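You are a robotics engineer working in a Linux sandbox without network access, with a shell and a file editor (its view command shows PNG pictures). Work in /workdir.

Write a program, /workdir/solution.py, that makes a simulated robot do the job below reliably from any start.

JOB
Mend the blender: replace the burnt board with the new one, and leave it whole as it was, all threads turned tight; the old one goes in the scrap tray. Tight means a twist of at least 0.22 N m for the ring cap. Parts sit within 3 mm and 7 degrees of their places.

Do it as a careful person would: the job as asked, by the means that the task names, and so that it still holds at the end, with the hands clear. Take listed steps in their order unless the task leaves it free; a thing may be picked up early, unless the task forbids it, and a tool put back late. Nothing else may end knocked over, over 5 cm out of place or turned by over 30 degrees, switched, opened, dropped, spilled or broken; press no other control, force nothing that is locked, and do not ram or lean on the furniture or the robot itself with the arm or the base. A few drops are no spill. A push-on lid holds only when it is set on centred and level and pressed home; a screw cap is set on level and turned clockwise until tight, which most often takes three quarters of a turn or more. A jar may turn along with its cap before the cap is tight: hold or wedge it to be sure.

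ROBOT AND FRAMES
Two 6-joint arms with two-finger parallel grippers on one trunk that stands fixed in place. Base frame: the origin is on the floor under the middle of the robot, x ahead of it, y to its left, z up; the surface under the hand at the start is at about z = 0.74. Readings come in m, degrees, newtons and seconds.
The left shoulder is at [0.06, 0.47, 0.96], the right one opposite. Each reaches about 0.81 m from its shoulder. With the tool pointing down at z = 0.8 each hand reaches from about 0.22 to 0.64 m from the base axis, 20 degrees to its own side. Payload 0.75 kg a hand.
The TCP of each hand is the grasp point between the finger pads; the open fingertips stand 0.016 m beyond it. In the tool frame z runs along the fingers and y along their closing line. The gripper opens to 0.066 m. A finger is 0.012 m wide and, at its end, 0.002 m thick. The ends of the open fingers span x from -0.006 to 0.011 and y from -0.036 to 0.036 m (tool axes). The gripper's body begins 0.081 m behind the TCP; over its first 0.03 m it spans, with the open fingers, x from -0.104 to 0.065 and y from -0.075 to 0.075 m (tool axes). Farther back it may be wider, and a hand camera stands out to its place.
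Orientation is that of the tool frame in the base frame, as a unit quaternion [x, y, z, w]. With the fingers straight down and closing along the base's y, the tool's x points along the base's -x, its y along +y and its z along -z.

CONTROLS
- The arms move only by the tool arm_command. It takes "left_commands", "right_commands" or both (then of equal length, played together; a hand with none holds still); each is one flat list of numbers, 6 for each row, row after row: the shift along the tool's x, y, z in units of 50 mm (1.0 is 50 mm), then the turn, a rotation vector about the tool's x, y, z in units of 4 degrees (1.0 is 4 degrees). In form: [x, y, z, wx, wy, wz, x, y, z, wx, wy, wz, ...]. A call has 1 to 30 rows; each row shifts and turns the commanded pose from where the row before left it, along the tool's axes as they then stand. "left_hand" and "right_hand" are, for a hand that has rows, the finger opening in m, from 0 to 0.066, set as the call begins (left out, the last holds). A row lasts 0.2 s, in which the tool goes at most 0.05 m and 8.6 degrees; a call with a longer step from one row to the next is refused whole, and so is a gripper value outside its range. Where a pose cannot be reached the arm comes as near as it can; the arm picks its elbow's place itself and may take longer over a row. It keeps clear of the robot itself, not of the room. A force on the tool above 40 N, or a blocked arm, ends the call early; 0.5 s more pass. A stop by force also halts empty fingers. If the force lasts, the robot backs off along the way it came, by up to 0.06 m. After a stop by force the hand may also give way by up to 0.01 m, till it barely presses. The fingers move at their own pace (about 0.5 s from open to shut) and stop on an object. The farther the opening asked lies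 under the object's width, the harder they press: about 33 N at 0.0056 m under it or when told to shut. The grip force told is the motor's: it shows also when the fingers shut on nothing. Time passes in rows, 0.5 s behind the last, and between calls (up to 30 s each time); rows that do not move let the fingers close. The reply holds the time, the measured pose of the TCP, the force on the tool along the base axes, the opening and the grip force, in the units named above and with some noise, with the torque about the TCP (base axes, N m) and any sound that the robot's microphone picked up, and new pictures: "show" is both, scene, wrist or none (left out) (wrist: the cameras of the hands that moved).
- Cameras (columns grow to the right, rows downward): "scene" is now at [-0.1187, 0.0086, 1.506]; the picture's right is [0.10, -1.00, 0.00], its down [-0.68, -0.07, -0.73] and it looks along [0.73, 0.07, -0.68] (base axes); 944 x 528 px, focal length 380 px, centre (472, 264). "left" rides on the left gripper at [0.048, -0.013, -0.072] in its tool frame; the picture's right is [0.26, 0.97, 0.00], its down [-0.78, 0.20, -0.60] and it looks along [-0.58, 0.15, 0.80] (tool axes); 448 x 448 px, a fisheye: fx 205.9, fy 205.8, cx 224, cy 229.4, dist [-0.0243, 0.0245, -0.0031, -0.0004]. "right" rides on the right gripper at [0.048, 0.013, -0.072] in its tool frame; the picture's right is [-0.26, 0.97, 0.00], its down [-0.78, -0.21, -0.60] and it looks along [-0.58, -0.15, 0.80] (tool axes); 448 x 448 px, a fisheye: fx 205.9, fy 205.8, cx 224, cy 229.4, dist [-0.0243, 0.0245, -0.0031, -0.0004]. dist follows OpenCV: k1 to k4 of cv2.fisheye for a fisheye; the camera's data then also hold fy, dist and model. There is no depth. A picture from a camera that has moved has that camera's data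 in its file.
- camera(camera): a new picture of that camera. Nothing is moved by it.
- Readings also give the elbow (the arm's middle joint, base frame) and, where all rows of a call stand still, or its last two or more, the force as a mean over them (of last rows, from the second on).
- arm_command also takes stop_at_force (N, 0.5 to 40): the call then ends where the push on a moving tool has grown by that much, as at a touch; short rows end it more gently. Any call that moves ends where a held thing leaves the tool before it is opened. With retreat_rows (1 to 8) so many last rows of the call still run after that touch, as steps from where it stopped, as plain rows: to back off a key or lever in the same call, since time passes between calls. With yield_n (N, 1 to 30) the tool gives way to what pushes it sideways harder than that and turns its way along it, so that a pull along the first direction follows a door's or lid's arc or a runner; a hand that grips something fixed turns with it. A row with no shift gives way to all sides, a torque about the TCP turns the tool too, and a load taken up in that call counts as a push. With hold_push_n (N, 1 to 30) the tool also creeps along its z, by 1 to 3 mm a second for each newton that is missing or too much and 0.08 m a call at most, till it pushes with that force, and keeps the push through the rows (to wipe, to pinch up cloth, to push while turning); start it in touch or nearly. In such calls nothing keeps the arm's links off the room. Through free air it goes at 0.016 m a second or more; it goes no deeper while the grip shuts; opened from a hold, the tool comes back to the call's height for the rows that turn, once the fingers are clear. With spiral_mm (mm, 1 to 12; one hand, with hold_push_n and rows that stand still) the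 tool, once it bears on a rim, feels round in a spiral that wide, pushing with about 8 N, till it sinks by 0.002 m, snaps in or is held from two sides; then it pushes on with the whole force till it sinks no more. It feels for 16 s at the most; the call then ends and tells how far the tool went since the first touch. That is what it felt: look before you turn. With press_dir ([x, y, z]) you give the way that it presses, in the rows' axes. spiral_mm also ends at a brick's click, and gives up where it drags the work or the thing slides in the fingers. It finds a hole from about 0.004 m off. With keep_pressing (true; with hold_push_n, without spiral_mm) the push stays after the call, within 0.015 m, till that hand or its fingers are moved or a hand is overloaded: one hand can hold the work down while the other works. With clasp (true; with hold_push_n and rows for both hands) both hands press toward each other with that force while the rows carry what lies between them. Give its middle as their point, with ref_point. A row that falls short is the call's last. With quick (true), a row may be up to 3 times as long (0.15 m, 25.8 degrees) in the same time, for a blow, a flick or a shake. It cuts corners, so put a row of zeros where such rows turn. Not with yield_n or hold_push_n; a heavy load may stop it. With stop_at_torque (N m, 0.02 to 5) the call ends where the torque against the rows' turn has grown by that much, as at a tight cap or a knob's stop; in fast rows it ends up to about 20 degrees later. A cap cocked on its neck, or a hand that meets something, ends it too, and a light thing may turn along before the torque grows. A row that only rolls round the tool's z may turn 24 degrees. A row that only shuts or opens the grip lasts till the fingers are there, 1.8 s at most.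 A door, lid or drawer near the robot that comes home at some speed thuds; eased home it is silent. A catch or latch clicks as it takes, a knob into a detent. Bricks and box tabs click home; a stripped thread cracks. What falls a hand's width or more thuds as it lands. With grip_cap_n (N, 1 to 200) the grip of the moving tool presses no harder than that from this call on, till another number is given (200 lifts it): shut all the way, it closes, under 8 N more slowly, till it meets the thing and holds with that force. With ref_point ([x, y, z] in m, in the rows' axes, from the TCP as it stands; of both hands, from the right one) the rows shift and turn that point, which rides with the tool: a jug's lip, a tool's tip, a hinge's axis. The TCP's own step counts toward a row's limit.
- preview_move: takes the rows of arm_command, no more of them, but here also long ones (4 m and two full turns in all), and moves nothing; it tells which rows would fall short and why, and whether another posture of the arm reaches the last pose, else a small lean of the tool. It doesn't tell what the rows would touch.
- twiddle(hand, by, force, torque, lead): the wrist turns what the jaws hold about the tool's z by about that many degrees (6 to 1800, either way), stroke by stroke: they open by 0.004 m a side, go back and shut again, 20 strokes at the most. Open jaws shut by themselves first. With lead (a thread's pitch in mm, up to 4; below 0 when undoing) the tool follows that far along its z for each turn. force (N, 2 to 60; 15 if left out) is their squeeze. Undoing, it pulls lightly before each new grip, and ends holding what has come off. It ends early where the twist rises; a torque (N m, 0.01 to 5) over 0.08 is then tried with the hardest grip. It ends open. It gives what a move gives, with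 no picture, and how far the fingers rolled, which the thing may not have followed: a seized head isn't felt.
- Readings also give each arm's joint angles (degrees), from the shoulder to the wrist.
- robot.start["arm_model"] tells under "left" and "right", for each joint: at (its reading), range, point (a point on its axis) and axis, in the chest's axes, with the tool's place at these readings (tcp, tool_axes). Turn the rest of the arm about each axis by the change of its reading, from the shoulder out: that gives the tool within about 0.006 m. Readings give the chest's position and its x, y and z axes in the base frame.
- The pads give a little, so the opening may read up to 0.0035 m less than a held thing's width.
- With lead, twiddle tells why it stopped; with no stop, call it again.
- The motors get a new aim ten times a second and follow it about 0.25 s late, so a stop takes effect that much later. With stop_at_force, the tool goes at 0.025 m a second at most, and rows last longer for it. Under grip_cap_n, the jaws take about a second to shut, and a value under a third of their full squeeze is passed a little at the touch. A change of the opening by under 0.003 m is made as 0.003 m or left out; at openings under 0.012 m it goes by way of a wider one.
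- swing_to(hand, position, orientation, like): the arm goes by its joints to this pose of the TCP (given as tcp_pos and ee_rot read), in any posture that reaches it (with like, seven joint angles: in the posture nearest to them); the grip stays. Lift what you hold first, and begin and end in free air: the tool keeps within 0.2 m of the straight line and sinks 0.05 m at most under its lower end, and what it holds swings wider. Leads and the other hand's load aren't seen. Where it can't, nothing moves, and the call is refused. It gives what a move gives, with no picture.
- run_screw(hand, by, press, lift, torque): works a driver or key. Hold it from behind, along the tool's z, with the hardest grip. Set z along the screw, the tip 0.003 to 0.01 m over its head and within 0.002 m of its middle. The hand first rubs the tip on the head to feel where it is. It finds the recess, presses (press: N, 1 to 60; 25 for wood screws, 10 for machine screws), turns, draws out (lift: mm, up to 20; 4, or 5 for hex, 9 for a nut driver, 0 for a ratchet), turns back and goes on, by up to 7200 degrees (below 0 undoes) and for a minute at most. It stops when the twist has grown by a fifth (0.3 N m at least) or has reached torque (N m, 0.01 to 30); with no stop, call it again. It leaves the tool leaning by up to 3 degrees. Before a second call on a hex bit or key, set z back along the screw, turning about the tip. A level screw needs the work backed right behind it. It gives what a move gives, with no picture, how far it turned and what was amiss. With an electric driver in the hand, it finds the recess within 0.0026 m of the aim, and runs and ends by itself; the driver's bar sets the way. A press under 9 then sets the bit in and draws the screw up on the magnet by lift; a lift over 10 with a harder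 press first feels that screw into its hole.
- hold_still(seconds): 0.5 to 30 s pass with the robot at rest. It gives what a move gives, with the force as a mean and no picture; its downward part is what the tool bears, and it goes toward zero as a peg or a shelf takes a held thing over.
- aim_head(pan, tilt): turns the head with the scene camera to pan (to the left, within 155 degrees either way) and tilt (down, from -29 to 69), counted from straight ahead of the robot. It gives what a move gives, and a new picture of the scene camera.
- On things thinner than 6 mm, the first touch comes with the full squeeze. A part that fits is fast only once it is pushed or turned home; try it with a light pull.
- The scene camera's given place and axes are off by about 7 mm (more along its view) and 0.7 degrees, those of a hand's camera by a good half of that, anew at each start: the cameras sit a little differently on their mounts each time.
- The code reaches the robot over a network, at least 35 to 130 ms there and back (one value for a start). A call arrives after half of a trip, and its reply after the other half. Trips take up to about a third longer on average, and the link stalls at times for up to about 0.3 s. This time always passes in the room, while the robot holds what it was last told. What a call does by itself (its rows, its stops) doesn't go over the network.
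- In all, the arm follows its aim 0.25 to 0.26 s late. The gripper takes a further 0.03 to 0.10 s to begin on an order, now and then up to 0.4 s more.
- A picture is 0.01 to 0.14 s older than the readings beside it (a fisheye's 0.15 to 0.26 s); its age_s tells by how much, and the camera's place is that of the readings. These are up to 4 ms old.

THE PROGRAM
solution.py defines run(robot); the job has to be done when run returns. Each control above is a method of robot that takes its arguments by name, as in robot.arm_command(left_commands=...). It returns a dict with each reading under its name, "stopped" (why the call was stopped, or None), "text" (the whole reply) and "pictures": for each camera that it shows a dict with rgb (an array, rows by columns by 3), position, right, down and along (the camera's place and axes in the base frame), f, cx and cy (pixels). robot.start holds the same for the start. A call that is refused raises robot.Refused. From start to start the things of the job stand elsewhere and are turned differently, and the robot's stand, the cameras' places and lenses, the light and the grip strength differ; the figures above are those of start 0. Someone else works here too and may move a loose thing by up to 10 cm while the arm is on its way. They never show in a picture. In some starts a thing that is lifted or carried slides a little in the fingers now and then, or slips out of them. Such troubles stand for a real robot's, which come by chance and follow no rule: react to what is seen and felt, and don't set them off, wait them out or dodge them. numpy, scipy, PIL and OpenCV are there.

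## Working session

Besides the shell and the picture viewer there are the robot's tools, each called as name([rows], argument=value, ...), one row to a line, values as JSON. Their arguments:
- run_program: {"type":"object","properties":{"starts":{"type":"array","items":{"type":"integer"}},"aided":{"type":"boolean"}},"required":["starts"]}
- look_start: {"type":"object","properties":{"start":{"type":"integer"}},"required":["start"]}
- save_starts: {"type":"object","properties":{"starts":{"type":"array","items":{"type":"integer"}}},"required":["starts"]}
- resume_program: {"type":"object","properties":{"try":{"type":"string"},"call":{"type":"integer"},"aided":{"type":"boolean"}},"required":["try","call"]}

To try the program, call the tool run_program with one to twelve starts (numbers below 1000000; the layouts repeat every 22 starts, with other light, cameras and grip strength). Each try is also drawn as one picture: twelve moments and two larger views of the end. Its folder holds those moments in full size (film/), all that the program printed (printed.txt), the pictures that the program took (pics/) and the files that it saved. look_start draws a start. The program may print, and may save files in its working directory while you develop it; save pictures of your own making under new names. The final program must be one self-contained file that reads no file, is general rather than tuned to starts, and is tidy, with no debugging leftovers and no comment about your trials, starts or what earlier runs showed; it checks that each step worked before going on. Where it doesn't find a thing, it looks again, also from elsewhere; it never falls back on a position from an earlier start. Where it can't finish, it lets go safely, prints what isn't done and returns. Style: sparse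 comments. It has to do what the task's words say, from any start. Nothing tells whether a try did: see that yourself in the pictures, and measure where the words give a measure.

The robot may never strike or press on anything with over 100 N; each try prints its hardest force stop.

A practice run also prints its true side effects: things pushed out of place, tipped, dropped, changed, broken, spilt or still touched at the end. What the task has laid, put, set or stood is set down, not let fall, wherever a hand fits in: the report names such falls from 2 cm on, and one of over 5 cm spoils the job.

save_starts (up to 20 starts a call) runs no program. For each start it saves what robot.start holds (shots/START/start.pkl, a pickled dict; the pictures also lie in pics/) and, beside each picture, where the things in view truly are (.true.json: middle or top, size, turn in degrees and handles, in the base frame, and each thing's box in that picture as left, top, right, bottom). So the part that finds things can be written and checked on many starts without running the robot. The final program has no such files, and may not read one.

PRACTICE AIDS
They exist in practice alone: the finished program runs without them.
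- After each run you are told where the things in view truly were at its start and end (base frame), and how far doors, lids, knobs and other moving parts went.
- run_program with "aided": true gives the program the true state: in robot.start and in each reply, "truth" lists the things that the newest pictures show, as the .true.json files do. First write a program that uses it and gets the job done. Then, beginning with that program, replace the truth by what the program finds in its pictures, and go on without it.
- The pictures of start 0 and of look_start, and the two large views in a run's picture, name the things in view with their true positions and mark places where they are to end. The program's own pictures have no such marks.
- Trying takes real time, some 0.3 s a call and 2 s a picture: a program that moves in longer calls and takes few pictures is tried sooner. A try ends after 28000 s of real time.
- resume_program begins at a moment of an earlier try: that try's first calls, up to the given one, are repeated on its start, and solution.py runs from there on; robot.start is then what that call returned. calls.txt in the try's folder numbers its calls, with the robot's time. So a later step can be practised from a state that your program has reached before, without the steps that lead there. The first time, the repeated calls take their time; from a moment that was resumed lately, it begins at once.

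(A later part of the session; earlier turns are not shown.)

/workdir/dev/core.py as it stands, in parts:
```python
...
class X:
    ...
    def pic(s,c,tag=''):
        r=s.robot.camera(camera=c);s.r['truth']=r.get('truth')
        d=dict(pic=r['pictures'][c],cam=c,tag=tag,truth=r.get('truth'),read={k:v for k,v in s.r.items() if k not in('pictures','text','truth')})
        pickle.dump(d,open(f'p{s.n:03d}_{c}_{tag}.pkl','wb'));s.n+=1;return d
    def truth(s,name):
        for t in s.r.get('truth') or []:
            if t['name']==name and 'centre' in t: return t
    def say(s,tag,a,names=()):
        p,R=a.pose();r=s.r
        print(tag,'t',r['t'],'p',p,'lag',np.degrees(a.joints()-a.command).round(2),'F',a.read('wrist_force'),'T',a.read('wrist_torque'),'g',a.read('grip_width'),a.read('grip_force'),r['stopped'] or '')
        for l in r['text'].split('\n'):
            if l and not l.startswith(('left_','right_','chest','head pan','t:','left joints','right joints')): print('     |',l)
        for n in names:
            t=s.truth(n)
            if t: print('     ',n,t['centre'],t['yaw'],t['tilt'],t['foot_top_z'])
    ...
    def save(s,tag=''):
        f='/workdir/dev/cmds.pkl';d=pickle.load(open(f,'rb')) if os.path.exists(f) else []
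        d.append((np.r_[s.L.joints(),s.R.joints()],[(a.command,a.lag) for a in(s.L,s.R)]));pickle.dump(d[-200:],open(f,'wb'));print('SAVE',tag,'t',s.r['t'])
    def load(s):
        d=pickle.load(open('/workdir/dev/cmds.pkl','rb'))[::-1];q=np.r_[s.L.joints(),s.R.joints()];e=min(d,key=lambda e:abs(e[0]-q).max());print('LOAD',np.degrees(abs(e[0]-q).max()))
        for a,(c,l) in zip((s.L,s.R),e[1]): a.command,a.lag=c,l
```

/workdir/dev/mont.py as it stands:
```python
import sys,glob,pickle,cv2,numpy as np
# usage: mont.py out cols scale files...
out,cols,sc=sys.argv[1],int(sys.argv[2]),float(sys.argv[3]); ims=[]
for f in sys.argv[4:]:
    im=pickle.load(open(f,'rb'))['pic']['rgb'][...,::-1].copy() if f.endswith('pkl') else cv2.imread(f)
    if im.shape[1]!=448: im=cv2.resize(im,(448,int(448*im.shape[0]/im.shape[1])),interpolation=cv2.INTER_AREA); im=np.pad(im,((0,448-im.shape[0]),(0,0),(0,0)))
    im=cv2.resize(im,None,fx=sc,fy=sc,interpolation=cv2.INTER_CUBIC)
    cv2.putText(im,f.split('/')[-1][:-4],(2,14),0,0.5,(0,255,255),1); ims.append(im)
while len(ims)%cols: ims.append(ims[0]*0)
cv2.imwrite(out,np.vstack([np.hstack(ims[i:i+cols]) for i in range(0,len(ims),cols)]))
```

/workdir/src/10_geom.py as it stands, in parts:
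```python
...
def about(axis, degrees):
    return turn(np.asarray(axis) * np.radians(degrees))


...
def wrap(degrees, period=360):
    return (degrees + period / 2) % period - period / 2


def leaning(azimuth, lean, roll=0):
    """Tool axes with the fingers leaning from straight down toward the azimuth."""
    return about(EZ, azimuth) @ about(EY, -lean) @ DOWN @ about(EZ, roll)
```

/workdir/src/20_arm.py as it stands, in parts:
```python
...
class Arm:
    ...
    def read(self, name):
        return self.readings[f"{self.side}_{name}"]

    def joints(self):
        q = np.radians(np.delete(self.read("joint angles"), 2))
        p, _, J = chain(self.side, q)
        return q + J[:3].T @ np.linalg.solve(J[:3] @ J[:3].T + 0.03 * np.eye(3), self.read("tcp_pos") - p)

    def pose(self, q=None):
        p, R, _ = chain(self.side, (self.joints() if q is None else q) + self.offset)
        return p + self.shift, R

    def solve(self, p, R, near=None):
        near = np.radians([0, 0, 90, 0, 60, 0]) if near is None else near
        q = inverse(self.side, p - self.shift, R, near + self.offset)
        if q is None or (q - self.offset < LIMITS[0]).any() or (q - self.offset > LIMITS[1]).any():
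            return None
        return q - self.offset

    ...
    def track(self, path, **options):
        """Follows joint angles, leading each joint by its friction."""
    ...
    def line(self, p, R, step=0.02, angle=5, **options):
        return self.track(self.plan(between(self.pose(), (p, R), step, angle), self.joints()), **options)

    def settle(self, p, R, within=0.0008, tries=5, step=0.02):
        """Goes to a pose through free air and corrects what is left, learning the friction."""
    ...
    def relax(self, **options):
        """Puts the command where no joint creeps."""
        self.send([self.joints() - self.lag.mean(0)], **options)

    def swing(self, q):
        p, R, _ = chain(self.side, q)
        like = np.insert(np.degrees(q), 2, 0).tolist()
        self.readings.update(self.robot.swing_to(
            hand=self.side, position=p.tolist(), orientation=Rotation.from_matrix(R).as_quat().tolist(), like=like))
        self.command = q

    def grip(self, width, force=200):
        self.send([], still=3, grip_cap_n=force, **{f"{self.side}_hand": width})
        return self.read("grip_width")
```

resume_program(try="024_start6", call=658, aided=true)

```text
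start 6: the program ran to its end; ended at 1068 s after 60 calls; force stops 0; side effects: none; picture: runs/026_start6/film.png
truly, at the start (base frame, m): new board middle [0.481, 0.225, 0.744], turned 4.0 degrees; handle shell middle [0.42, 0.12, 0.903], turned -90.0 degrees; ring cap middle [0.42, 0.12, 0.947], turned -90.0 degrees; top knob middle [0.42, 0.12, 0.96], turned -90.0 degrees; scrap tray top [0.46, -0.18, 0.744], turned -90.0 degrees; blender body middle [0.42, 0.12, 0.854], turned -90.0 degrees; scrap tray middle [0.46, -0.18, 0.757], turned -90.0 degrees; board block middle [0.48, 0.32, 0.748], turned -90.0 degrees
truly, at the end (base frame, m): new board middle [0.481, 0.225, 0.744], turned 4.0 degrees; handle shell middle [0.42, 0.12, 0.903], turned -90.0 degrees; ring cap middle [0.42, 0.12, 0.947], turned -52.0 degrees; top knob middle [0.42, 0.12, 0.96], turned -90.0 degrees; scrap tray top [0.46, -0.18, 0.744], turned -90.0 degrees; blender body middle [0.42, 0.12, 0.854], turned -93.0 degrees; scrap tray middle [0.46, -0.18, 0.757], turned -90.0 degrees; board block middle [0.48, 0.32, 0.748], turned -90.0 degrees; leaflet middle [0.72, -0.077, 0.873], turned -86.0 degrees
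7] [] None
  0.9710 [0.4241 0.116  0.9807] [5.9, -4.8, 19.0] [0.42, 0.119, 0.961] [0.954, 0.968] 1 [0.42, 0.119, 0.947] [] None
  0.9695 [0.4245 0.1164 0.9801] [-1.8, 3.4, 13.0] [0.42, 0.12, 0.96] [0.954, 0.967] 0 [0.42, 0.12, 0.947] ['heard: snap'] None
  0.9680 [0.4243 0.1161 0.9801] [-2.9, 3.7, 13.9] [0.42, 0.119, 0.96] [0.954, 0.967] 0 [0.42, 0.119, 0.947] [] None
  0.9665 [0.4241 0.1163 0.9801] [7.2, -4.9, 20.0] [0.42, 0.12, 0.96] [0.954, 0.967] 0 [0.42, 0.12, 0.947] [] None
  0.9650 [0.4247 0.1153 0.9802] [-2.0, 2.4, 17.3] [0.421, 0.118, 0.96] [0.954, 0.967] 0 [0.421, 0.119, 0.947] [] None
grip t 1055.6 p [0.4223 0.1179 0.9688] lag [-0.01  1.37  0.24  0.01  0.29  0.02] F [-1.1, 0.8, -0.1] T [0.13, 0.11, 0.01] g 0.0369 29.3 
      blender body [0.42, 0.12, 0.854] -93.0 0 [0.746, 0.963]
      ring cap [0.42, 0.12, 0.947] -52.0 0 [0.941, 0.953]
      top knob [0.42, 0.12, 0.96] -90.0 0 [0.954, 0.967]
pull t 1057.1 p [0.4223 0.1179 0.9691] lag [ 0.04  2.58  0.93 -0.11 -0.18  0.04] F [-1.5, 2.2, -7.8] T [-0.16, -0.07, -0.02] g 0.0369 28.8 
      blender body [0.42, 0.12, 0.855] -93.0 0 [0.746, 0.963]
      ring cap [0.42, 0.12, 0.947] -52.0 0 [0.941, 0.953]
      top knob [0.42, 0.12, 0.96] -90.0 0 [0.954, 0.967]
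pull t 1058.6 p [0.4224 0.1184 0.9697] lag [ 0.1   2.61  1.14 -0.15 -0.33 -0.04] F [-2.5, 1.8, -8.9] T [-0.07, -0.31, -0.04] g 0.0369 29.3 
      blender body [0.42, 0.12, 0.856] -92.0 0 [0.747, 0.964]
      ring cap [0.42, 0.12, 0.948] -52.0 0 [0.942, 0.954]
      top knob [0.42, 0.12, 0.961] -90.0 0 [0.955, 0.968]
pull t 1060.1 p [0.4223 0.1179 0.9758] lag [-0.17  2.59  0.39 -0.13  0.41  0.04] F [-4.8, 4.1, -10.9] T [-0.14, -0.26, 0.04] g 0.0369 29.4 
      blender body [0.42, 0.12, 0.862] -93.0 0 [0.753, 0.97]
      ring cap [0.42, 0.12, 0.954] -52.0 0 [0.948, 0.96]
      top knob [0.42, 0.12, 0.967] -90.0 0 [0.961, 0.974]
pull t 1061.6 p [0.423  0.117  0.9759] lag [-0.15  2.58  0.41 -0.13  0.05 -0.24] F [1.1, -1.5, -6.8] T [-0.09, -0.2, -0.04] g 0.0369 28.6 
      blender body [0.42, 0.119, 0.862] -93.0 0 [0.753, 0.97]
      ring cap [0.421, 0.119, 0.954] -52.0 0 [0.948, 0.96]
      top knob [0.421, 0.119, 0.967] -90.0 0 [0.961, 0.974]
end t 1068.1 p [0.4233 0.1172 0.9993] lag [-0.01  0.26  0.78 -0.09 -0.21 -0.08] F [-9.8, 9.7, -4.8] T [-0.22, -0.1, 0.0] g 0.0498 0.0 
      blender body [0.42, 0.12, 0.854] -93.0 0 [0.746, 0.963]
      ring cap [0.42, 0.12, 0.947] -52.0 0 [0.941, 0.953]
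      top knob [0.42, 0.12, 0.96] -90.0 0 [0.954, 0.967]
```

```bash
cd /workdir
cat > solution.py <<'EOF'
import sys; sys.path.insert(0,'/workdir/dev')
from core import *
N=('new board','board block')
def run(robot):
    x=X(robot);B=np.array([.42,.12,0]);L,R=x.L,x.R
    R.shift[:]=[0,0,-.004];L.shift[:]=[.0005,0,-.002]
    Q=leaning(-20,-25);K=np.array([.48,.32,.757])
    L.swing(L.solve(K+[0,0,.12],leaning(-20,0)));x.pic('left','block');
    L.settle(K+[0,0,.05],leaning(-20,0));x.pic('left','block');L.settle(K+[.02,0,.04],Q);x.pic('left','block')
    C=np.array([.481,.225,.746]);Q=leaning(-86,0)@about(EZ,0);print(Q)
    Q=leaning(94,0);print(L.solve(C+[0,0,.012],Q),np.degrees(L.solve(C+[0,0,.012],Q)))
    L.line(K+[0,0,.08],leaning(-20,0));L.line(K+[0,0,.08],Q);L.grip(.05)
    o=-Q[:,0]*.0036
    L.settle(C+o+[0,0,.05],Q);x.pic('left','hover');L.settle(C+o+[0,0,.0115],Q,step=.008);L.relax();x.pic('left','at');x.say('at',L,N)
    L.grip(0,15);x.pic('left','grip');x.say('grip',L,N)
    L.line(C+o+[0,0,.06],Q);x.pic('left','up');x.say('up',L,N)
    L.line(K+[0,0,.08],Q);S=np.array([.36,.30,.746]);Q=leaning(-150,0);print(L.solve(S+[0,0,.06],Q))
    x.save('held')
EOF
```

```text
(no output)
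```

run_program(starts=[6], aided=true)

```text
start 6: the program ran to its end; ended at 49 s after 33 calls; force stops 0; side effects: rw board is still touched; picture: runs/027_start6/film.png
truly, at the start (base frame, m): new board middle [0.481, 0.225, 0.744], turned 4.0 degrees; handle shell middle [0.42, 0.12, 0.903], turned -90.0 degrees; ring cap middle [0.42, 0.12, 0.947], turned -90.0 degrees; top knob middle [0.42, 0.12, 0.96], turned -90.0 degrees; scrap tray top [0.46, -0.18, 0.744], turned -90.0 degrees; blender body middle [0.42, 0.12, 0.854], turned -90.0 degrees; scrap tray middle [0.46, -0.18, 0.757], turned -90.0 degrees; board block middle [0.48, 0.32, 0.748], turned -90.0 degrees
truly, at the end (base frame, m): new board middle [0.479, 0.317, 0.823], turned 4.0 degrees; handle shell middle [0.42, 0.12, 0.903], turned -90.0 degrees; ring cap middle [0.42, 0.12, 0.947], turned -90.0 degrees; top knob middle [0.42, 0.12, 0.96], turned -90.0 degrees; scrap tray top [0.46, -0.18, 0.744], turned -90.0 degrees; board block middle [0.48, 0.32, 0.748], turned -90.0 degrees; blender body middle [0.42, 0.12, 0.854], turned -90.0 degrees; scrap tray middle [0.46, -0.18, 0.757], turned -90.0 degrees
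[[-0.0698  0.9976  0.    ]
 [ 0.9976  0.0698  0.    ]
 [ 0.      0.     -1.    ]]
[0.5276 0.7444 1.4723 0.     0.9249 2.1682] [ 30.2268  42.6509  84.3547   0.      52.9944 124.2268]
at t 42.1 p [0.4809 0.2291 0.7579] lag [ 0.04  1.31  0.3   0.    0.04 -0.11] F [-4.9, 2.1, -1.1] T [-0.08, -0.2, 0.02] g 0.0501 0.0 
      new board [0.481, 0.225, 0.744] 4.0 86 [0.737, 0.751]
      board block [0.48, 0.32, 0.748] -90.0 0 [0.74, 0.757]
grip t 44.3 p [0.4813 0.2284 0.7582] lag [ 0.05  1.29  0.27  0.11 -0.07 -0.01] F [-4.8, 2.2, 0.0] T [-0.12, -0.17, 0.0] g 0.0291 14.3 
      new board [0.481, 0.224, 0.744] 4.0 86 [0.738, 0.751]
      board block [0.48, 0.32, 0.748] -90.0 0 [0.74, 0.757]
up t 46.4 p [0.4795 0.2293 0.803 ] lag [-0.11  2.67  0.62  0.16 -0.25 -0.38] F [-1.0, 1.0, -6.1] T [-0.09, -0.17, -0.03] g 0.0291 13.9 
      new board [0.479, 0.225, 0.789] 4.0 86 [0.783, 0.796]
      board block [0.48, 0.32, 0.748] -90.0 0 [0.74, 0.757]
[ 0.5163  0.2912  2.1155  0.      0.7349 -2.1017]
SAVE held t 48.9
```

```bash
cd /workdir; python3 dev/mont.py /tmp/a.png 3 1.2 runs/027_start6/p00[0-36]* runs/027_start6/p004*; tail -1 runs/027_start6/calls.txt
```

```text
33 48.9 s arm_command
```

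View /tmp/a.png

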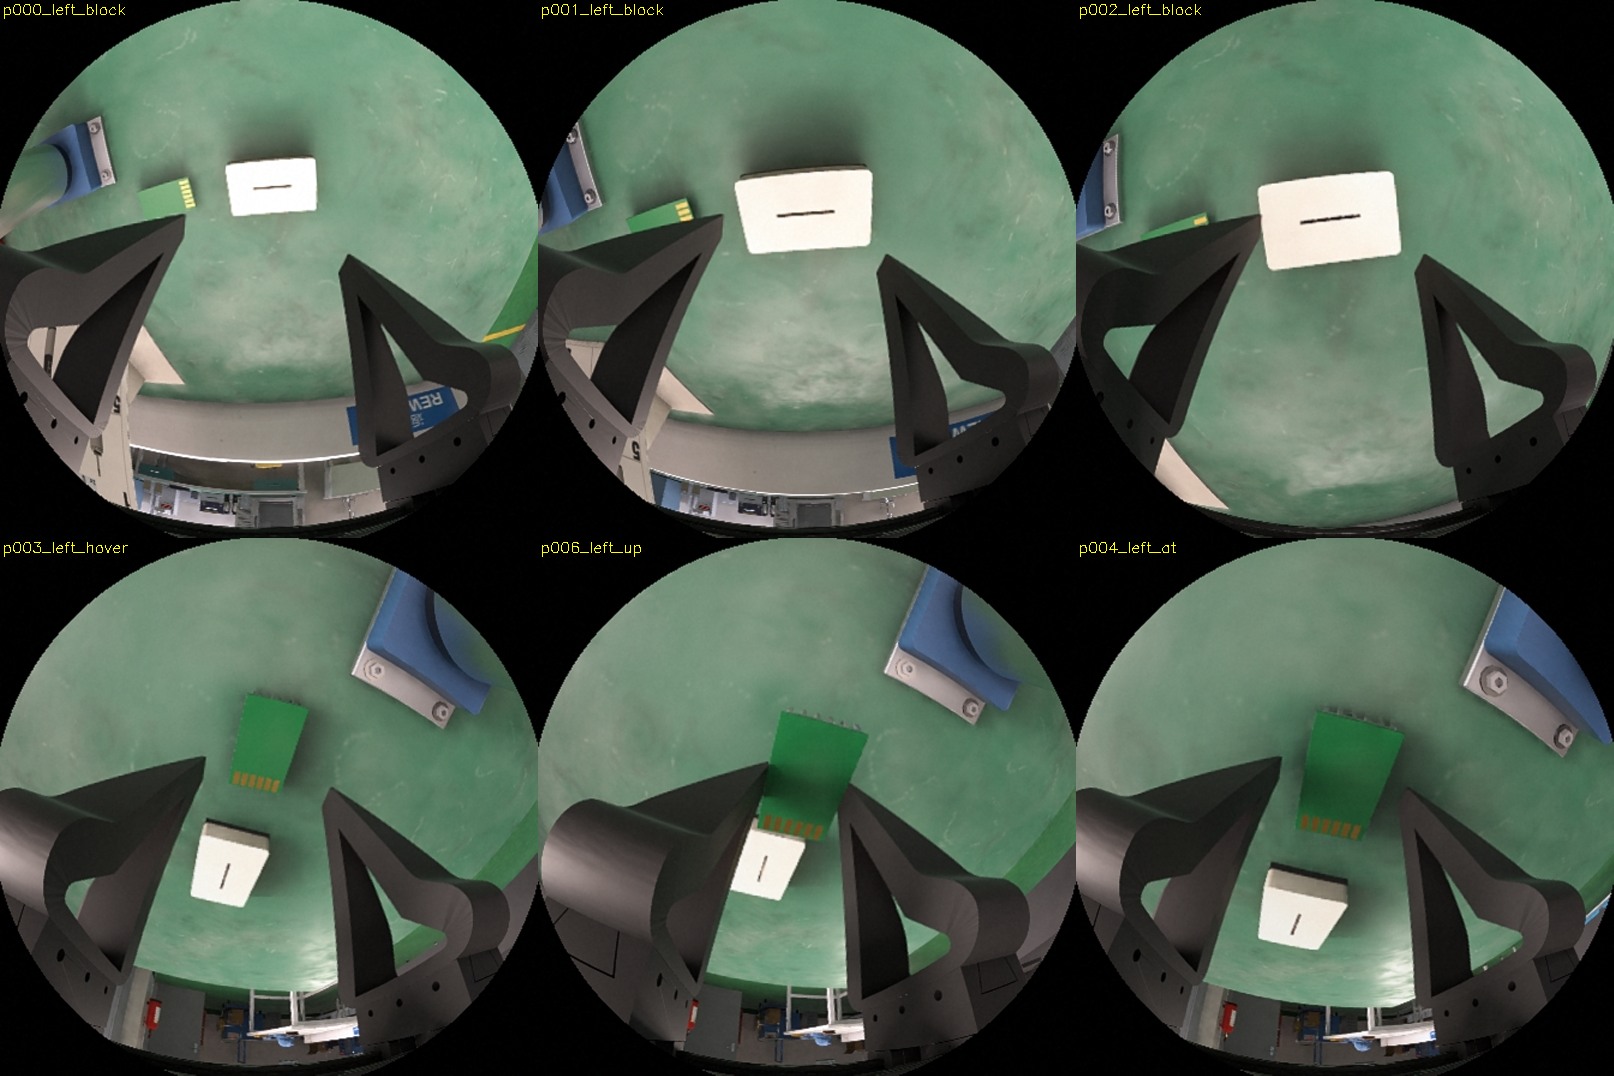

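```bash
cd /workdir; cat > solution.py <<'EOF'
import sys; sys.path.insert(0,'/workdir/dev')
from core import *
N=('new board','board block')
def run(robot):
    x=X(robot);B=np.array([.42,.12,0]);L,R=x.L,x.R;x.load()
    R.shift[:]=[0,0,-.004];L.shift[:]=[.0005,0,-.002]
    S=np.array([.36,.30,.746]);Q=leaning(-110,0);o=-Q[:,0]*.0036
    L.swing(L.solve(S+o+[0,0,.07],Q));L.settle(S+o+[0,0,.03],Q);L.settle(S+o+[0,0,.0122],Q,step=.006);L.relax();x.pic('left','down');x.say('down',L,N)
    L.grip(.045);L.line(S+o+[0,0,.05],Q);x.pic('left','laid');x.say('laid',L,N)
    t=x.truth('new board');C=np.array(t['centre']);az=t['yaw']+90;az=-110+wrap(az+110,180);d=about(EZ,az)@EX
    Q=leaning(az,35,180);G=np.r_[C[:2],.748]-.011*d;T=np.array([.0036,0,.0115]);P=G-Q@T
    print('low corner',P+Q@[-.0013,0,.0163])
    L.swing(L.solve(P+[0,0,.05],Q));L.settle(P+[0,0,.03],Q);x.pic('left','hover');L.settle(P,Q,step=.008);L.relax();x.pic('left','at');x.say('at',L,N)
    L.grip(0,200);x.pic('left','grip');x.say('grip',L,N)
    p,Q=L.pose();t=x.truth('new board');C=np.array(t['centre'])
    k=np.radians(4.);tip=np.r_[C[:2],.7465]+d*.026+[0,0,-.0015];tipT=Q.T@(tip-p);print('tip in tool',tipT)
    L.line(P+[0,0,.08],Q);x.pic('left','up');x.say('up',L,N)
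    K=np.array([.48,.32,.757]);Q=leaning(0,55+4)
    L.swing(L.solve(K+[0,0,.06]-Q@tipT,Q));L.settle(K+[0,0,.01]-Q@tipT,Q);x.pic('left','over');x.say('over',L,N);x.save('over')
    for dx,dy in((0,0),(3,0),(-3,0),(2,0),(-2,0),(0,2),(0,-3),(0,0)):
        o=np.array([dx,dy,0])*.001;L.settle(K+o+[0,0,.005]-Q@tipT,Q,.0005);q=L.joints();print('OFFSET',dx,dy)
        for z in np.arange(.002,-.016,-.002):
            L.track([L.solve(K+o+[0,0,z]-Q@tipT,Q,q)]);x.pic('left');t=x.truth('new board');b=x.truth('board block');p,Q1=L.pose()
            print('  %.3f'%z,p+Q1@tipT,L.read('wrist_force'),t['centre'],t['yaw'],t['tilt'],t['foot_top_z'],b['centre'],b['yaw'])
            if (p+Q1@tipT)[2]-K[2]-z>.004: break
    L.relax();L.grip(.045);p,Q=L.pose();L.line(p-Q[:,2]*.04,Q);x.pic('left','stands');x.say('stands',L,N);x.save('stands')
EOF
```

```text
(no output)
```

resume_program(try="027_start6", call=33, aided=true)

```text
start 6: the program crashed; ended at 95 s after 35 calls; force stops 0; side effects: rw board is still touched; picture: runs/028_start6/film.png
truly, at the start (base frame, m): new board middle [0.481, 0.225, 0.744], turned 4.0 degrees; handle shell middle [0.42, 0.12, 0.903], turned -90.0 degrees; ring cap middle [0.42, 0.12, 0.947], turned -90.0 degrees; top knob middle [0.42, 0.12, 0.96], turned -90.0 degrees; scrap tray top [0.46, -0.18, 0.744], turned -90.0 degrees; blender body middle [0.42, 0.12, 0.854], turned -90.0 degrees; scrap tray middle [0.46, -0.18, 0.757], turned -90.0 degrees; board block middle [0.48, 0.32, 0.748], turned -90.0 degrees
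truly, at the end (base frame, m): new board middle [0.36, 0.299, 0.823], turned 159.0 degrees; handle shell middle [0.42, 0.12, 0.903], turned -90.0 degrees; ring cap middle [0.42, 0.12, 0.947], turned -90.0 degrees; top knob middle [0.42, 0.12, 0.96], turned -90.0 degrees; scrap tray top [0.46, -0.18, 0.744], turned -90.0 degrees; board block middle [0.48, 0.32, 0.748], turned -90.0 degrees; blender body middle [0.42, 0.12, 0.854], turned -90.0 degrees; scrap tray middle [0.46, -0.18, 0.757], turned -90.0 degrees
LOAD 0.022057289027807712
down t 68.8 p [0.3598 0.295  0.7583] lag [ 0.01  1.06  0.09  0.15 -0.27 -0.17] F [3.2, -0.9, 0.3] T [0.11, 0.21, 0.05] g 0.0291 13.8 
      new board [0.361, 0.299, 0.744] 160.0 87 [0.738, 0.751]
      board block [0.48, 0.32, 0.748] -90.0 0 [0.74, 0.757]
laid t 71.9 p [0.3584 0.2971 0.7969] lag [ 0.03  1.8   0.75  0.11 -0.61 -0.36] F [1.7, -1.1, -5.3] T [-0.11, -0.17, 0.01] g 0.0453 0.1 
      new board [0.361, 0.299, 0.744] 160.0 86 [0.737, 0.751]
      board block [0.48, 0.32, 0.748] -90.0 0 [0.74, 0.757]
low corner [0.3652 0.3105 0.7413]
at t 90.4 p [0.3677 0.3186 0.755 ] lag [ 0.05  1.13  0.22 -0.03 -0.21  0.09] F [-1.6, -0.5, -1.3] T [0.02, -0.05, 0.05] g 0.0453 0.0 
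      new board [0.361, 0.299, 0.744] 160.0 86 [0.737, 0.751]
      board block [0.48, 0.32, 0.748] -90.0 0 [0.74, 0.757]
grip t 91.8 p [0.3678 0.3187 0.7552] lag [ 0.07  1.09  0.19 -0.15 -0.2   0.19] F [-1.6, 0.7, 0.4] T [0.03, -0.07, 0.07] g 0.0288 28.9 
      new board [0.361, 0.299, 0.744] 159.0 86 [0.737, 0.751]
      board block [0.48, 0.32, 0.748] -90.0 0 [0.74, 0.757]
tip in tool [ 0.0326 -0.0004  0.0351]
up t 94.5 p [0.3675 0.3192 0.8342] lag [-0.09  2.18  0.56 -0.06 -0.41 -0.14] F [-0.1, 0.4, -5.6] T [0.07, -0.18, 0.17] g 0.0288 28.9 
      new board [0.36, 0.299, 0.823] 159.0 86 [0.817, 0.83]
      board block [0.48, 0.32, 0.748] -90.0 0 [0.74, 0.757]
Traceback (most recent call last):
  File "solution.py", line 19, in run
    L.swing(L.solve(K+[0,0,.06]-Q@tipT,Q));L.settle(K+[0,0,.01]-Q@tipT,Q);x.pic('left','over');x.say('over',L,N);x.save('over')
    ~~~~~~~^^^^^^^^^^^^^^^^^^^^^^^^^^^^^^^
  File "/workdir/src/20_arm.py", line 152, in swing
    self.readings.update(self.robot.swing_to(
                         ~~~~~~~~~~~~~~~~~~~^
Refused: it found no way there; nothing moved
```

```bash
cd /workdir; cut -c1-200 runs/028_start6/printed.txt
```

```text
LOAD 0.022057289027807712
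down t 68.8 p [0.3598 0.295  0.7583] lag [ 0.01  1.06  0.09  0.15 -0.27 -0.17] F [3.2, -0.9, 0.3] T [0.11, 0.21, 0.05] g 0.0291 13.8 
      new board [0.361, 0.299, 0.744] 160.0 87 [0.738, 0.751]
      board block [0.48, 0.32, 0.748] -90.0 0 [0.74, 0.757]
laid t 71.9 p [0.3584 0.2971 0.7969] lag [ 0.03  1.8   0.75  0.11 -0.61 -0.36] F [1.7, -1.1, -5.3] T [-0.11, -0.17, 0.01] g 0.0453 0.1 
      new board [0.361, 0.299, 0.744] 160.0 86 [0.737, 0.751]
      board block [0.48, 0.32, 0.748] -90.0 0 [0.74, 0.757]
low corner [0.3652 0.3105 0.7413]
at t 90.4 p [0.3677 0.3186 0.755 ] lag [ 0.05  1.13  0.22 -0.03 -0.21  0.09] F [-1.6, -0.5, -1.3] T [0.02, -0.05, 0.05] g 0.0453 0.0 
      new board [0.361, 0.299, 0.744] 160.0 86 [0.737, 0.751]
      board block [0.48, 0.32, 0.748] -90.0 0 [0.74, 0.757]
grip t 91.8 p [0.3678 0.3187 0.7552] lag [ 0.07  1.09  0.19 -0.15 -0.2   0.19] F [-1.6, 0.7, 0.4] T [0.03, -0.07, 0.07] g 0.0288 28.9 
      new board [0.361, 0.299, 0.744] 159.0 86 [0.737, 0.751]
      board block [0.48, 0.32, 0.748] -90.0 0 [0.74, 0.757]
tip in tool [ 0.0326 -0.0004  0.0351]
up t 94.5 p [0.3675 0.3192 0.8342] lag [-0.09  2.18  0.56 -0.06 -0.41 -0.14] F [-0.1, 0.4, -5.6] T [0.07, -0.18, 0.17] g 0.0288 28.9 
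      new board [0.36, 0.299, 0.823] 159.0 86 [0.817, 0.83]
      board block [0.48, 0.32, 0.748] -90.0 0 [0.74, 0.757]
Traceback (most recent call last):
  File "solution.py", line 19, in run
    L.swing(L.solve(K+[0,0,.06]-Q@tipT,Q));L.settle(K+[0,0,.01]-Q@tipT,Q);x.pic('left','over');x.say('over',L,N);x.save('over')
    ~~~~~~~^^^^^^^^^^^^^^^^^^^^^^^^^^^^^^^
  File "/workdir/src/20_arm.py", line 152, in swing
    self.readings.update(self.robot.swing_to(
                         ~~~~~~~~~~~~~~~~~~~^
Refused: it found no way there; nothing moved
```

```bash
cd /workdir; sed -i 's/L.swing(L.solve(K+\[0,0,.06\]-Q@tipT,Q))/q=L.solve(K+[0,0,.06]-Q@tipT,Q);print(np.degrees(q),np.degrees(L.joints()));L.send([q])/' solution.py
```

```text
(no output)
```

resume_program(try="027_start6", call=33, aided=true)

```text
start 6: the program ran to its end; ended at 205 s after 156 calls; force stops 0; side effects: none; picture: runs/029_start6/film.png
truly, at the start (base frame, m): new board middle [0.481, 0.225, 0.744], turned 4.0 degrees; handle shell middle [0.42, 0.12, 0.903], turned -90.0 degrees; ring cap middle [0.42, 0.12, 0.947], turned -90.0 degrees; top knob middle [0.42, 0.12, 0.96], turned -90.0 degrees; scrap tray top [0.46, -0.18, 0.744], turned -90.0 degrees; blender body middle [0.42, 0.12, 0.854], turned -90.0 degrees; scrap tray middle [0.46, -0.18, 0.757], turned -90.0 degrees; board block middle [0.48, 0.32, 0.748], turned -90.0 degrees
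truly, at the end (base frame, m): new board middle [0.534, 0.291, 0.745], turned 167.0 degrees; handle shell middle [0.42, 0.12, 0.903], turned -90.0 degrees; ring cap middle [0.42, 0.12, 0.947], turned -90.0 degrees; top knob middle [0.42, 0.12, 0.96], turned -90.0 degrees; scrap tray top [0.46, -0.18, 0.744], turned -90.0 degrees; board block middle [0.479, 0.32, 0.748], turned -90.0 degrees; blender body middle [0.42, 0.12, 0.854], turned -90.0 degrees; scrap tray middle [0.46, -0.18, 0.757], turned -90.0 degrees
 0.326, 0.784] 91.0 7 [0.758, 0.811] [0.481, 0.32, 0.748] -90.0
  -0.002 [0.4803 0.3229 0.755 ] [-4.7, 3.2, 6.5] [0.482, 0.326, 0.783] 91.0 8 [0.757, 0.81] [0.481, 0.32, 0.748] -90.0
  -0.004 [0.4812 0.3224 0.7548] [-6.1, 2.3, 10.4] [0.482, 0.325, 0.783] 91.0 7 [0.757, 0.81] [0.481, 0.32, 0.748] -90.0
  -0.006 [0.4816 0.3222 0.7548] [-6.6, 3.6, 11.9] [0.482, 0.325, 0.783] 90.0 7 [0.756, 0.81] [0.481, 0.32, 0.748] -90.0
  -0.008 [0.4827 0.3216 0.7547] [-9.3, 2.9, 13.7] [0.483, 0.324, 0.783] 90.0 6 [0.756, 0.81] [0.481, 0.32, 0.748] -90.0
OFFSET 0 -3
  0.002 [0.4788 0.3165 0.7574] [-3.5, 3.3, 4.9] [0.48, 0.32, 0.785] 90.0 5 [0.759, 0.812] [0.481, 0.32, 0.748] -90.0
  0.000 [0.4794 0.3164 0.7564] [-4.4, 2.3, 5.0] [0.48, 0.32, 0.784] 90.0 5 [0.758, 0.811] [0.481, 0.32, 0.748] -90.0
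  -0.002 [0.4804 0.3165 0.7555] [-4.0, 2.4, 7.7] [0.481, 0.319, 0.783] 90.0 5 [0.757, 0.81] [0.481, 0.32, 0.748] -90.0
  -0.004 [0.4813 0.3162 0.7555] [-5.8, 2.1, 8.8] [0.481, 0.319, 0.783] 90.0 5 [0.757, 0.81] [0.481, 0.32, 0.748] -90.0
  -0.006 [0.4812 0.3164 0.752 ] [-3.1, 1.9, 3.2] [0.482, 0.32, 0.78] 90.0 5 [0.754, 0.806] [0.48, 0.32, 0.748] -90.0
  -0.008 [0.4812 0.3166 0.7505] [-1.8, 2.7, 4.5] [0.482, 0.32, 0.778] 90.0 5 [0.752, 0.805] [0.48, 0.32, 0.748] -90.0
  -0.010 [0.4816 0.3163 0.7489] [-2.1, 2.0, 6.8] [0.482, 0.319, 0.777] 90.0 5 [0.75, 0.803] [0.48, 0.32, 0.748] -90.0
  -0.012 [0.4817 0.3161 0.7477] [-3.2, 3.6, 9.4] [0.482, 0.319, 0.775] 90.0 5 [0.749, 0.802] [0.48, 0.32, 0.748] -90.0
  -0.014 [0.4818 0.3158 0.7458] [-6.5, 2.4, 11.4] [0.482, 0.319, 0.774] 90.0 5 [0.747, 0.8] [0.48, 0.32, 0.748] -90.0
OFFSET 0 0
  0.002 [0.4797 0.3208 0.7585] [-3.8, 3.6, 4.3] [0.48, 0.324, 0.786] 90.0 5 [0.76, 0.813] [0.479, 0.32, 0.748] -90.0
  0.000 [0.4799 0.3193 0.7576] [-2.9, 1.4, 5.4] [0.48, 0.323, 0.785] 90.0 5 [0.759, 0.812] [0.479, 0.32, 0.748] -90.0
  -0.002 [0.4798 0.3191 0.7568] [-2.5, 2.1, 5.0] [0.48, 0.323, 0.785] 90.0 5 [0.758, 0.811] [0.479, 0.32, 0.748] -90.0
  -0.004 [0.4801 0.3197 0.7553] [-3.0, 0.9, 6.2] [0.481, 0.323, 0.783] 90.0 5 [0.757, 0.81] [0.479, 0.32, 0.748] -90.0
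  -0.006 [0.4814 0.3196 0.7552] [-7.5, 5.2, 10.7] [0.482, 0.323, 0.783] 90.0 5 [0.757, 0.81] [0.479, 0.32, 0.748] -90.0
stands t 205.2 p [0.4337 0.3201 0.8217] lag [-0.07  2.33 -0.12 -0.25 -0.28  0.51] F [5.0, -2.4, -6.7] T [-0.05, 0.24, -0.07] g 0.045 0.1 
      new board [0.534, 0.291, 0.745] 167.0 90 [0.74, 0.75]
      board block [0.479, 0.32, 0.748] -90.0 0 [0.74, 0.757]
SAVE stands t 205.2
```

```bash
cd /workdir; cut -c1-200 runs/029_start6/printed.txt | tail -n +19
```

```text
[ 32.5686  15.4012 136.534   49.4258 -37.4076 -24.639 ] [  7.2427  18.3461 120.1816  40.6863  58.1058  50.2   ]
over t 91.6 p [0.4665 0.3202 0.814 ] lag [0.32 0.23 0.6  0.23 0.08 0.3 ] F [-4.9, 3.1, 5.2] T [-0.02, 0.22, -0.11] g 0.0288 28.8 
      new board [0.482, 0.323, 0.795] 91.0 8 [0.769, 0.822]
      board block [0.48, 0.32, 0.748] -90.0 0 [0.74, 0.757]
SAVE over t 91.6
OFFSET 0 0
  0.002 [0.4793 0.32   0.7583] [-3.1, 3.0, 4.5] [0.481, 0.323, 0.786] 90.0 8 [0.76, 0.813] [0.48, 0.32, 0.748] -90.0
  0.000 [0.4805 0.3208 0.7572] [-3.6, 2.1, 4.7] [0.482, 0.324, 0.785] 90.0 8 [0.759, 0.812] [0.48, 0.32, 0.748] -90.0
  -0.002 [0.4802 0.3195 0.7553] [-4.5, 3.7, 4.8] [0.482, 0.323, 0.783] 90.0 8 [0.757, 0.81] [0.48, 0.32, 0.748] -90.0
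  -0.004 [0.481  0.3195 0.7552] [-2.9, 2.2, 5.9] [0.482, 0.323, 0.783] 90.0 8 [0.757, 0.81] [0.48, 0.32, 0.748] -90.0
  -0.006 [0.4816 0.319  0.7553] [-4.3, 2.5, 8.7] [0.483, 0.322, 0.783] 90.0 9 [0.757, 0.81] [0.48, 0.32, 0.748] -90.0
OFFSET 3 0
  0.002 [0.4826 0.3199 0.7587] [-3.8, 2.3, 5.8] [0.484, 0.323, 0.787] 90.0 8 [0.76, 0.813] [0.48, 0.32, 0.748] -90.0
  0.000 [0.4828 0.3196 0.7565] [-4.1, 2.5, 6.0] [0.484, 0.323, 0.785] 90.0 8 [0.758, 0.811] [0.48, 0.32, 0.748] -90.0
  -0.002 [0.483  0.319  0.7553] [-5.5, 3.0, 7.0] [0.484, 0.322, 0.783] 90.0 8 [0.757, 0.81] [0.48, 0.32, 0.748] -90.0
  -0.004 [0.4842 0.3188 0.7551] [-4.2, 1.0, 6.7] [0.486, 0.322, 0.783] 90.0 8 [0.757, 0.81] [0.48, 0.32, 0.748] -90.0
  -0.006 [0.4851 0.3189 0.755 ] [-5.7, 3.9, 10.1] [0.486, 0.322, 0.783] 90.0 9 [0.757, 0.81] [0.48, 0.32, 0.748] -90.0
OFFSET -3 0
  0.002 [0.4777 0.3206 0.7596] [-3.6, 2.1, 3.8] [0.479, 0.324, 0.788] 90.0 8 [0.761, 0.814] [0.48, 0.32, 0.748] -90.0
  0.000 [0.4759 0.3203 0.7554] [-4.7, 2.7, 5.0] [0.477, 0.323, 0.783] 90.0 8 [0.757, 0.81] [0.48, 0.32, 0.748] -90.0
  -0.002 [0.4765 0.3206 0.7553] [-4.3, 2.4, 6.0] [0.478, 0.323, 0.783] 90.0 8 [0.757, 0.81] [0.48, 0.32, 0.748] -90.0
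  -0.004 [0.4776 0.3203 0.7553] [-6.4, 4.0, 7.7] [0.479, 0.323, 0.783] 90.0 8 [0.757, 0.81] [0.48, 0.32, 0.748] -90.0
  -0.006 [0.4788 0.3198 0.7552] [-5.7, 2.8, 8.9] [0.48, 0.323, 0.783] 90.0 8 [0.757, 0.81] [0.48, 0.32, 0.748] -90.0
OFFSET 2 0
  0.002 [0.481  0.3189 0.7581] [-3.0, 2.3, 3.8] [0.482, 0.322, 0.786] 90.0 8 [0.76, 0.813] [0.48, 0.32, 0.748] -90.0
  0.000 [0.4804 0.3216 0.7557] [-4.4, 2.8, 5.3] [0.482, 0.325, 0.784] 91.0 7 [0.757, 0.81] [0.48, 0.32, 0.748] -90.0
  -0.002 [0.481  0.3216 0.7552] [-5.1, 3.1, 7.4] [0.482, 0.325, 0.783] 91.0 8 [0.757, 0.81] [0.48, 0.32, 0.748] -90.0
  -0.004 [0.4838 0.3207 0.7552] [-5.1, 3.5, 10.0] [0.485, 0.324, 0.783] 90.0 8 [0.757, 0.81] [0.48, 0.32, 0.748] -90.0
  -0.006 [0.4844 0.3201 0.755 ] [-3.7, 3.9, 12.0] [0.485, 0.323, 0.783] 91.0 9 [0.757, 0.81] [0.48, 0.32, 0.748] -90.0
OFFSET -2 0
  0.002 [0.4781 0.3184 0.7587] [-4.0, 2.8, 3.3] [0.479, 0.322, 0.787] 90.0 8 [0.76, 0.813] [0.48, 0.32, 0.748] -90.0
  0.000 [0.4781 0.3205 0.7569] [-4.2, 2.9, 4.4] [0.479, 0.323, 0.785] 91.0 8 [0.758, 0.811] [0.48, 0.32, 0.748] -90.0
  -0.002 [0.4782 0.3199 0.7552] [1.7, -1.8, 5.0] [0.48, 0.323, 0.783] 91.0 8 [0.757, 0.81] [0.48, 0.32, 0.748] -90.0
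  -0.004 [0.4795 0.3197 0.7549] [-5.9, 3.8, 8.5] [0.481, 0.323, 0.783] 91.0 8 [0.757, 0.81] [0.48, 0.32, 0.748] -90.0
  -0.006 [0.4806 0.3192 0.7549] [-1.6, -1.5, 8.2] [0.481, 0.322, 0.783] 90.0 8 [0.757, 0.81] [0.481, 0.32, 0.748] -90.0
  -0.008 [0.4806 0.3191 0.7548] [-2.1, -0.2, 12.5] [0.481, 0.322, 0.783] 90.0 8 [0.756, 0.81] [0.481, 0.32, 0.748] -90.0
OFFSET 0 2
  0.002 [0.4793 0.3234 0.7583] [-4.3, 3.1, 3.9] [0.481, 0.326, 0.786] 91.0 7 [0.76, 0.813] [0.481, 0.32, 0.748] -90.0
  0.000 [0.4796 0.3233 0.7566] [-3.1, 2.3, 5.2] [0.481, 0.326, 0.784] 91.0 7 [0.758, 0.811] [0.481, 0.32, 0.748] -90.0
  -0.002 [0.4803 0.3229 0.755 ] [-4.7, 3.2, 6.5] [0.482, 0.326, 0.783] 91.0 8 [0.757, 0.81] [0.481, 0.32, 0.748] -90.0
  -0.004 [0.4812 0.3224 0.7548] [-6.1, 2.3, 10.4] [0.482, 0.325, 0.783] 91.0 7 [0.757, 0.81] [0.481, 0.32, 0.748] -90.0
  -0.006 [0.4816 0.3222 0.7548] [-6.6, 3.6, 11.9] [0.482, 0.325, 0.783] 90.0 7 [0.756, 0.81] [0.481, 0.32, 0.748] -90.0
  -0.008 [0.4827 0.3216 0.7547] [-9.3, 2.9, 13.7] [0.483, 0.324, 0.783] 90.0 6 [0.756, 0.81] [0.481, 0.32, 0.748] -90.0
OFFSET 0 -3
  0.002 [0.4788 0.3165 0.7574] [-3.5, 3.3, 4.9] [0.48, 0.32, 0.785] 90.0 5 [0.759, 0.812] [0.481, 0.32, 0.748] -90.0
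  0.000 [0.4794 0.3164 0.7564] [-4.4, 2.3, 5.0] [0.48, 0.32, 0.784] 90.0 5 [0.758, 0.811] [0.481, 0.32, 0.748] -90.0
  -0.002 [0.4804 0.3165 0.7555] [-4.0, 2.4, 7.7] [0.481, 0.319, 0.783] 90.0 5 [0.757, 0.81] [0.481, 0.32, 0.748] -90.0
  -0.004 [0.4813 0.3162 0.7555] [-5.8, 2.1, 8.8] [0.481, 0.319, 0.783] 90.0 5 [0.757, 0.81] [0.481, 0.32, 0.748] -90.0
  -0.006 [0.4812 0.3164 0.752 ] [-3.1, 1.9, 3.2] [0.482, 0.32, 0.78] 90.0 5 [0.754, 0.806] [0.48, 0.32, 0.748] -90.0
  -0.008 [0.4812 0.3166 0.7505] [-1.8, 2.7, 4.5] [0.482, 0.32, 0.778] 90.0 5 [0.752, 0.805] [0.48, 0.32, 0.748] -90.0
  -0.010 [0.4816 0.3163 0.7489] [-2.1, 2.0, 6.8] [0.482, 0.319, 0.777] 90.0 5 [0.75, 0.803] [0.48, 0.32, 0.748] -90.0
  -0.012 [0.4817 0.3161 0.7477] [-3.2, 3.6, 9.4] [0.482, 0.319, 0.775] 90.0 5 [0.749, 0.802] [0.48, 0.32, 0.748] -90.0
  -0.014 [0.4818 0.3158 0.7458] [-6.5, 2.4, 11.4] [0.482, 0.319, 0.774] 90.0 5 [0.747, 0.8] [0.48, 0.32, 0.748] -90.0
OFFSET 0 0
  0.002 [0.4797 0.3208 0.7585] [-3.8, 3.6, 4.3] [0.48, 0.324, 0.786] 90.0 5 [0.76, 0.813] [0.479, 0.32, 0.748] -90.0
  0.000 [0.4799 0.3193 0.7576] [-2.9, 1.4, 5.4] [0.48, 0.323, 0.785] 90.0 5 [0.759, 0.812] [0.479, 0.32, 0.748] -90.0
  -0.002 [0.4798 0.3191 0.7568] [-2.5, 2.1, 5.0] [0.48, 0.323, 0.785] 90.0 5 [0.758, 0.811] [0.479, 0.32, 0.748] -90.0
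  -0.004 [0.4801 0.3197 0.7553] [-3.0, 0.9, 6.2] [0.481, 0.323, 0.783] 90.0 5 [0.757, 0.81] [0.479, 0.32, 0.748] -90.0
  -0.006 [0.4814 0.3196 0.7552] [-7.5, 5.2, 10.7] [0.482, 0.323, 0.783] 90.0 5 [0.757, 0.81] [0.479, 0.32, 0.748] -90.0
stands t 205.2 p [0.4337 0.3201 0.8217] lag [-0.07  2.33 -0.12 -0.25 -0.28  0.51] F [5.0, -2.4, -6.7] T [-0.05, 0.24, -0.07] g 0.045 0.1 
      new board [0.534, 0.291, 0.745] 167.0 90 [0.74, 0.75]
      board block [0.479, 0.32, 0.748] -90.0 0 [0.74, 0.757]
SAVE stands t 205.2
```

```bash
cd /workdir; ls runs/029_start6 | head -12;  python3 dev/mont.py /tmp/a.png 3 1.2 runs/029_start6/p00[2-7]*
```

```text
calls.txt
film
film.png
p000_left_down.pkl
p001_left_laid.pkl
p002_left_hover.pkl
p003_left_at.pkl
p004_left_grip.pkl
p005_left_up.pkl
p006_left_over.pkl
p007_left_.pkl
p008_left_.pkl
```

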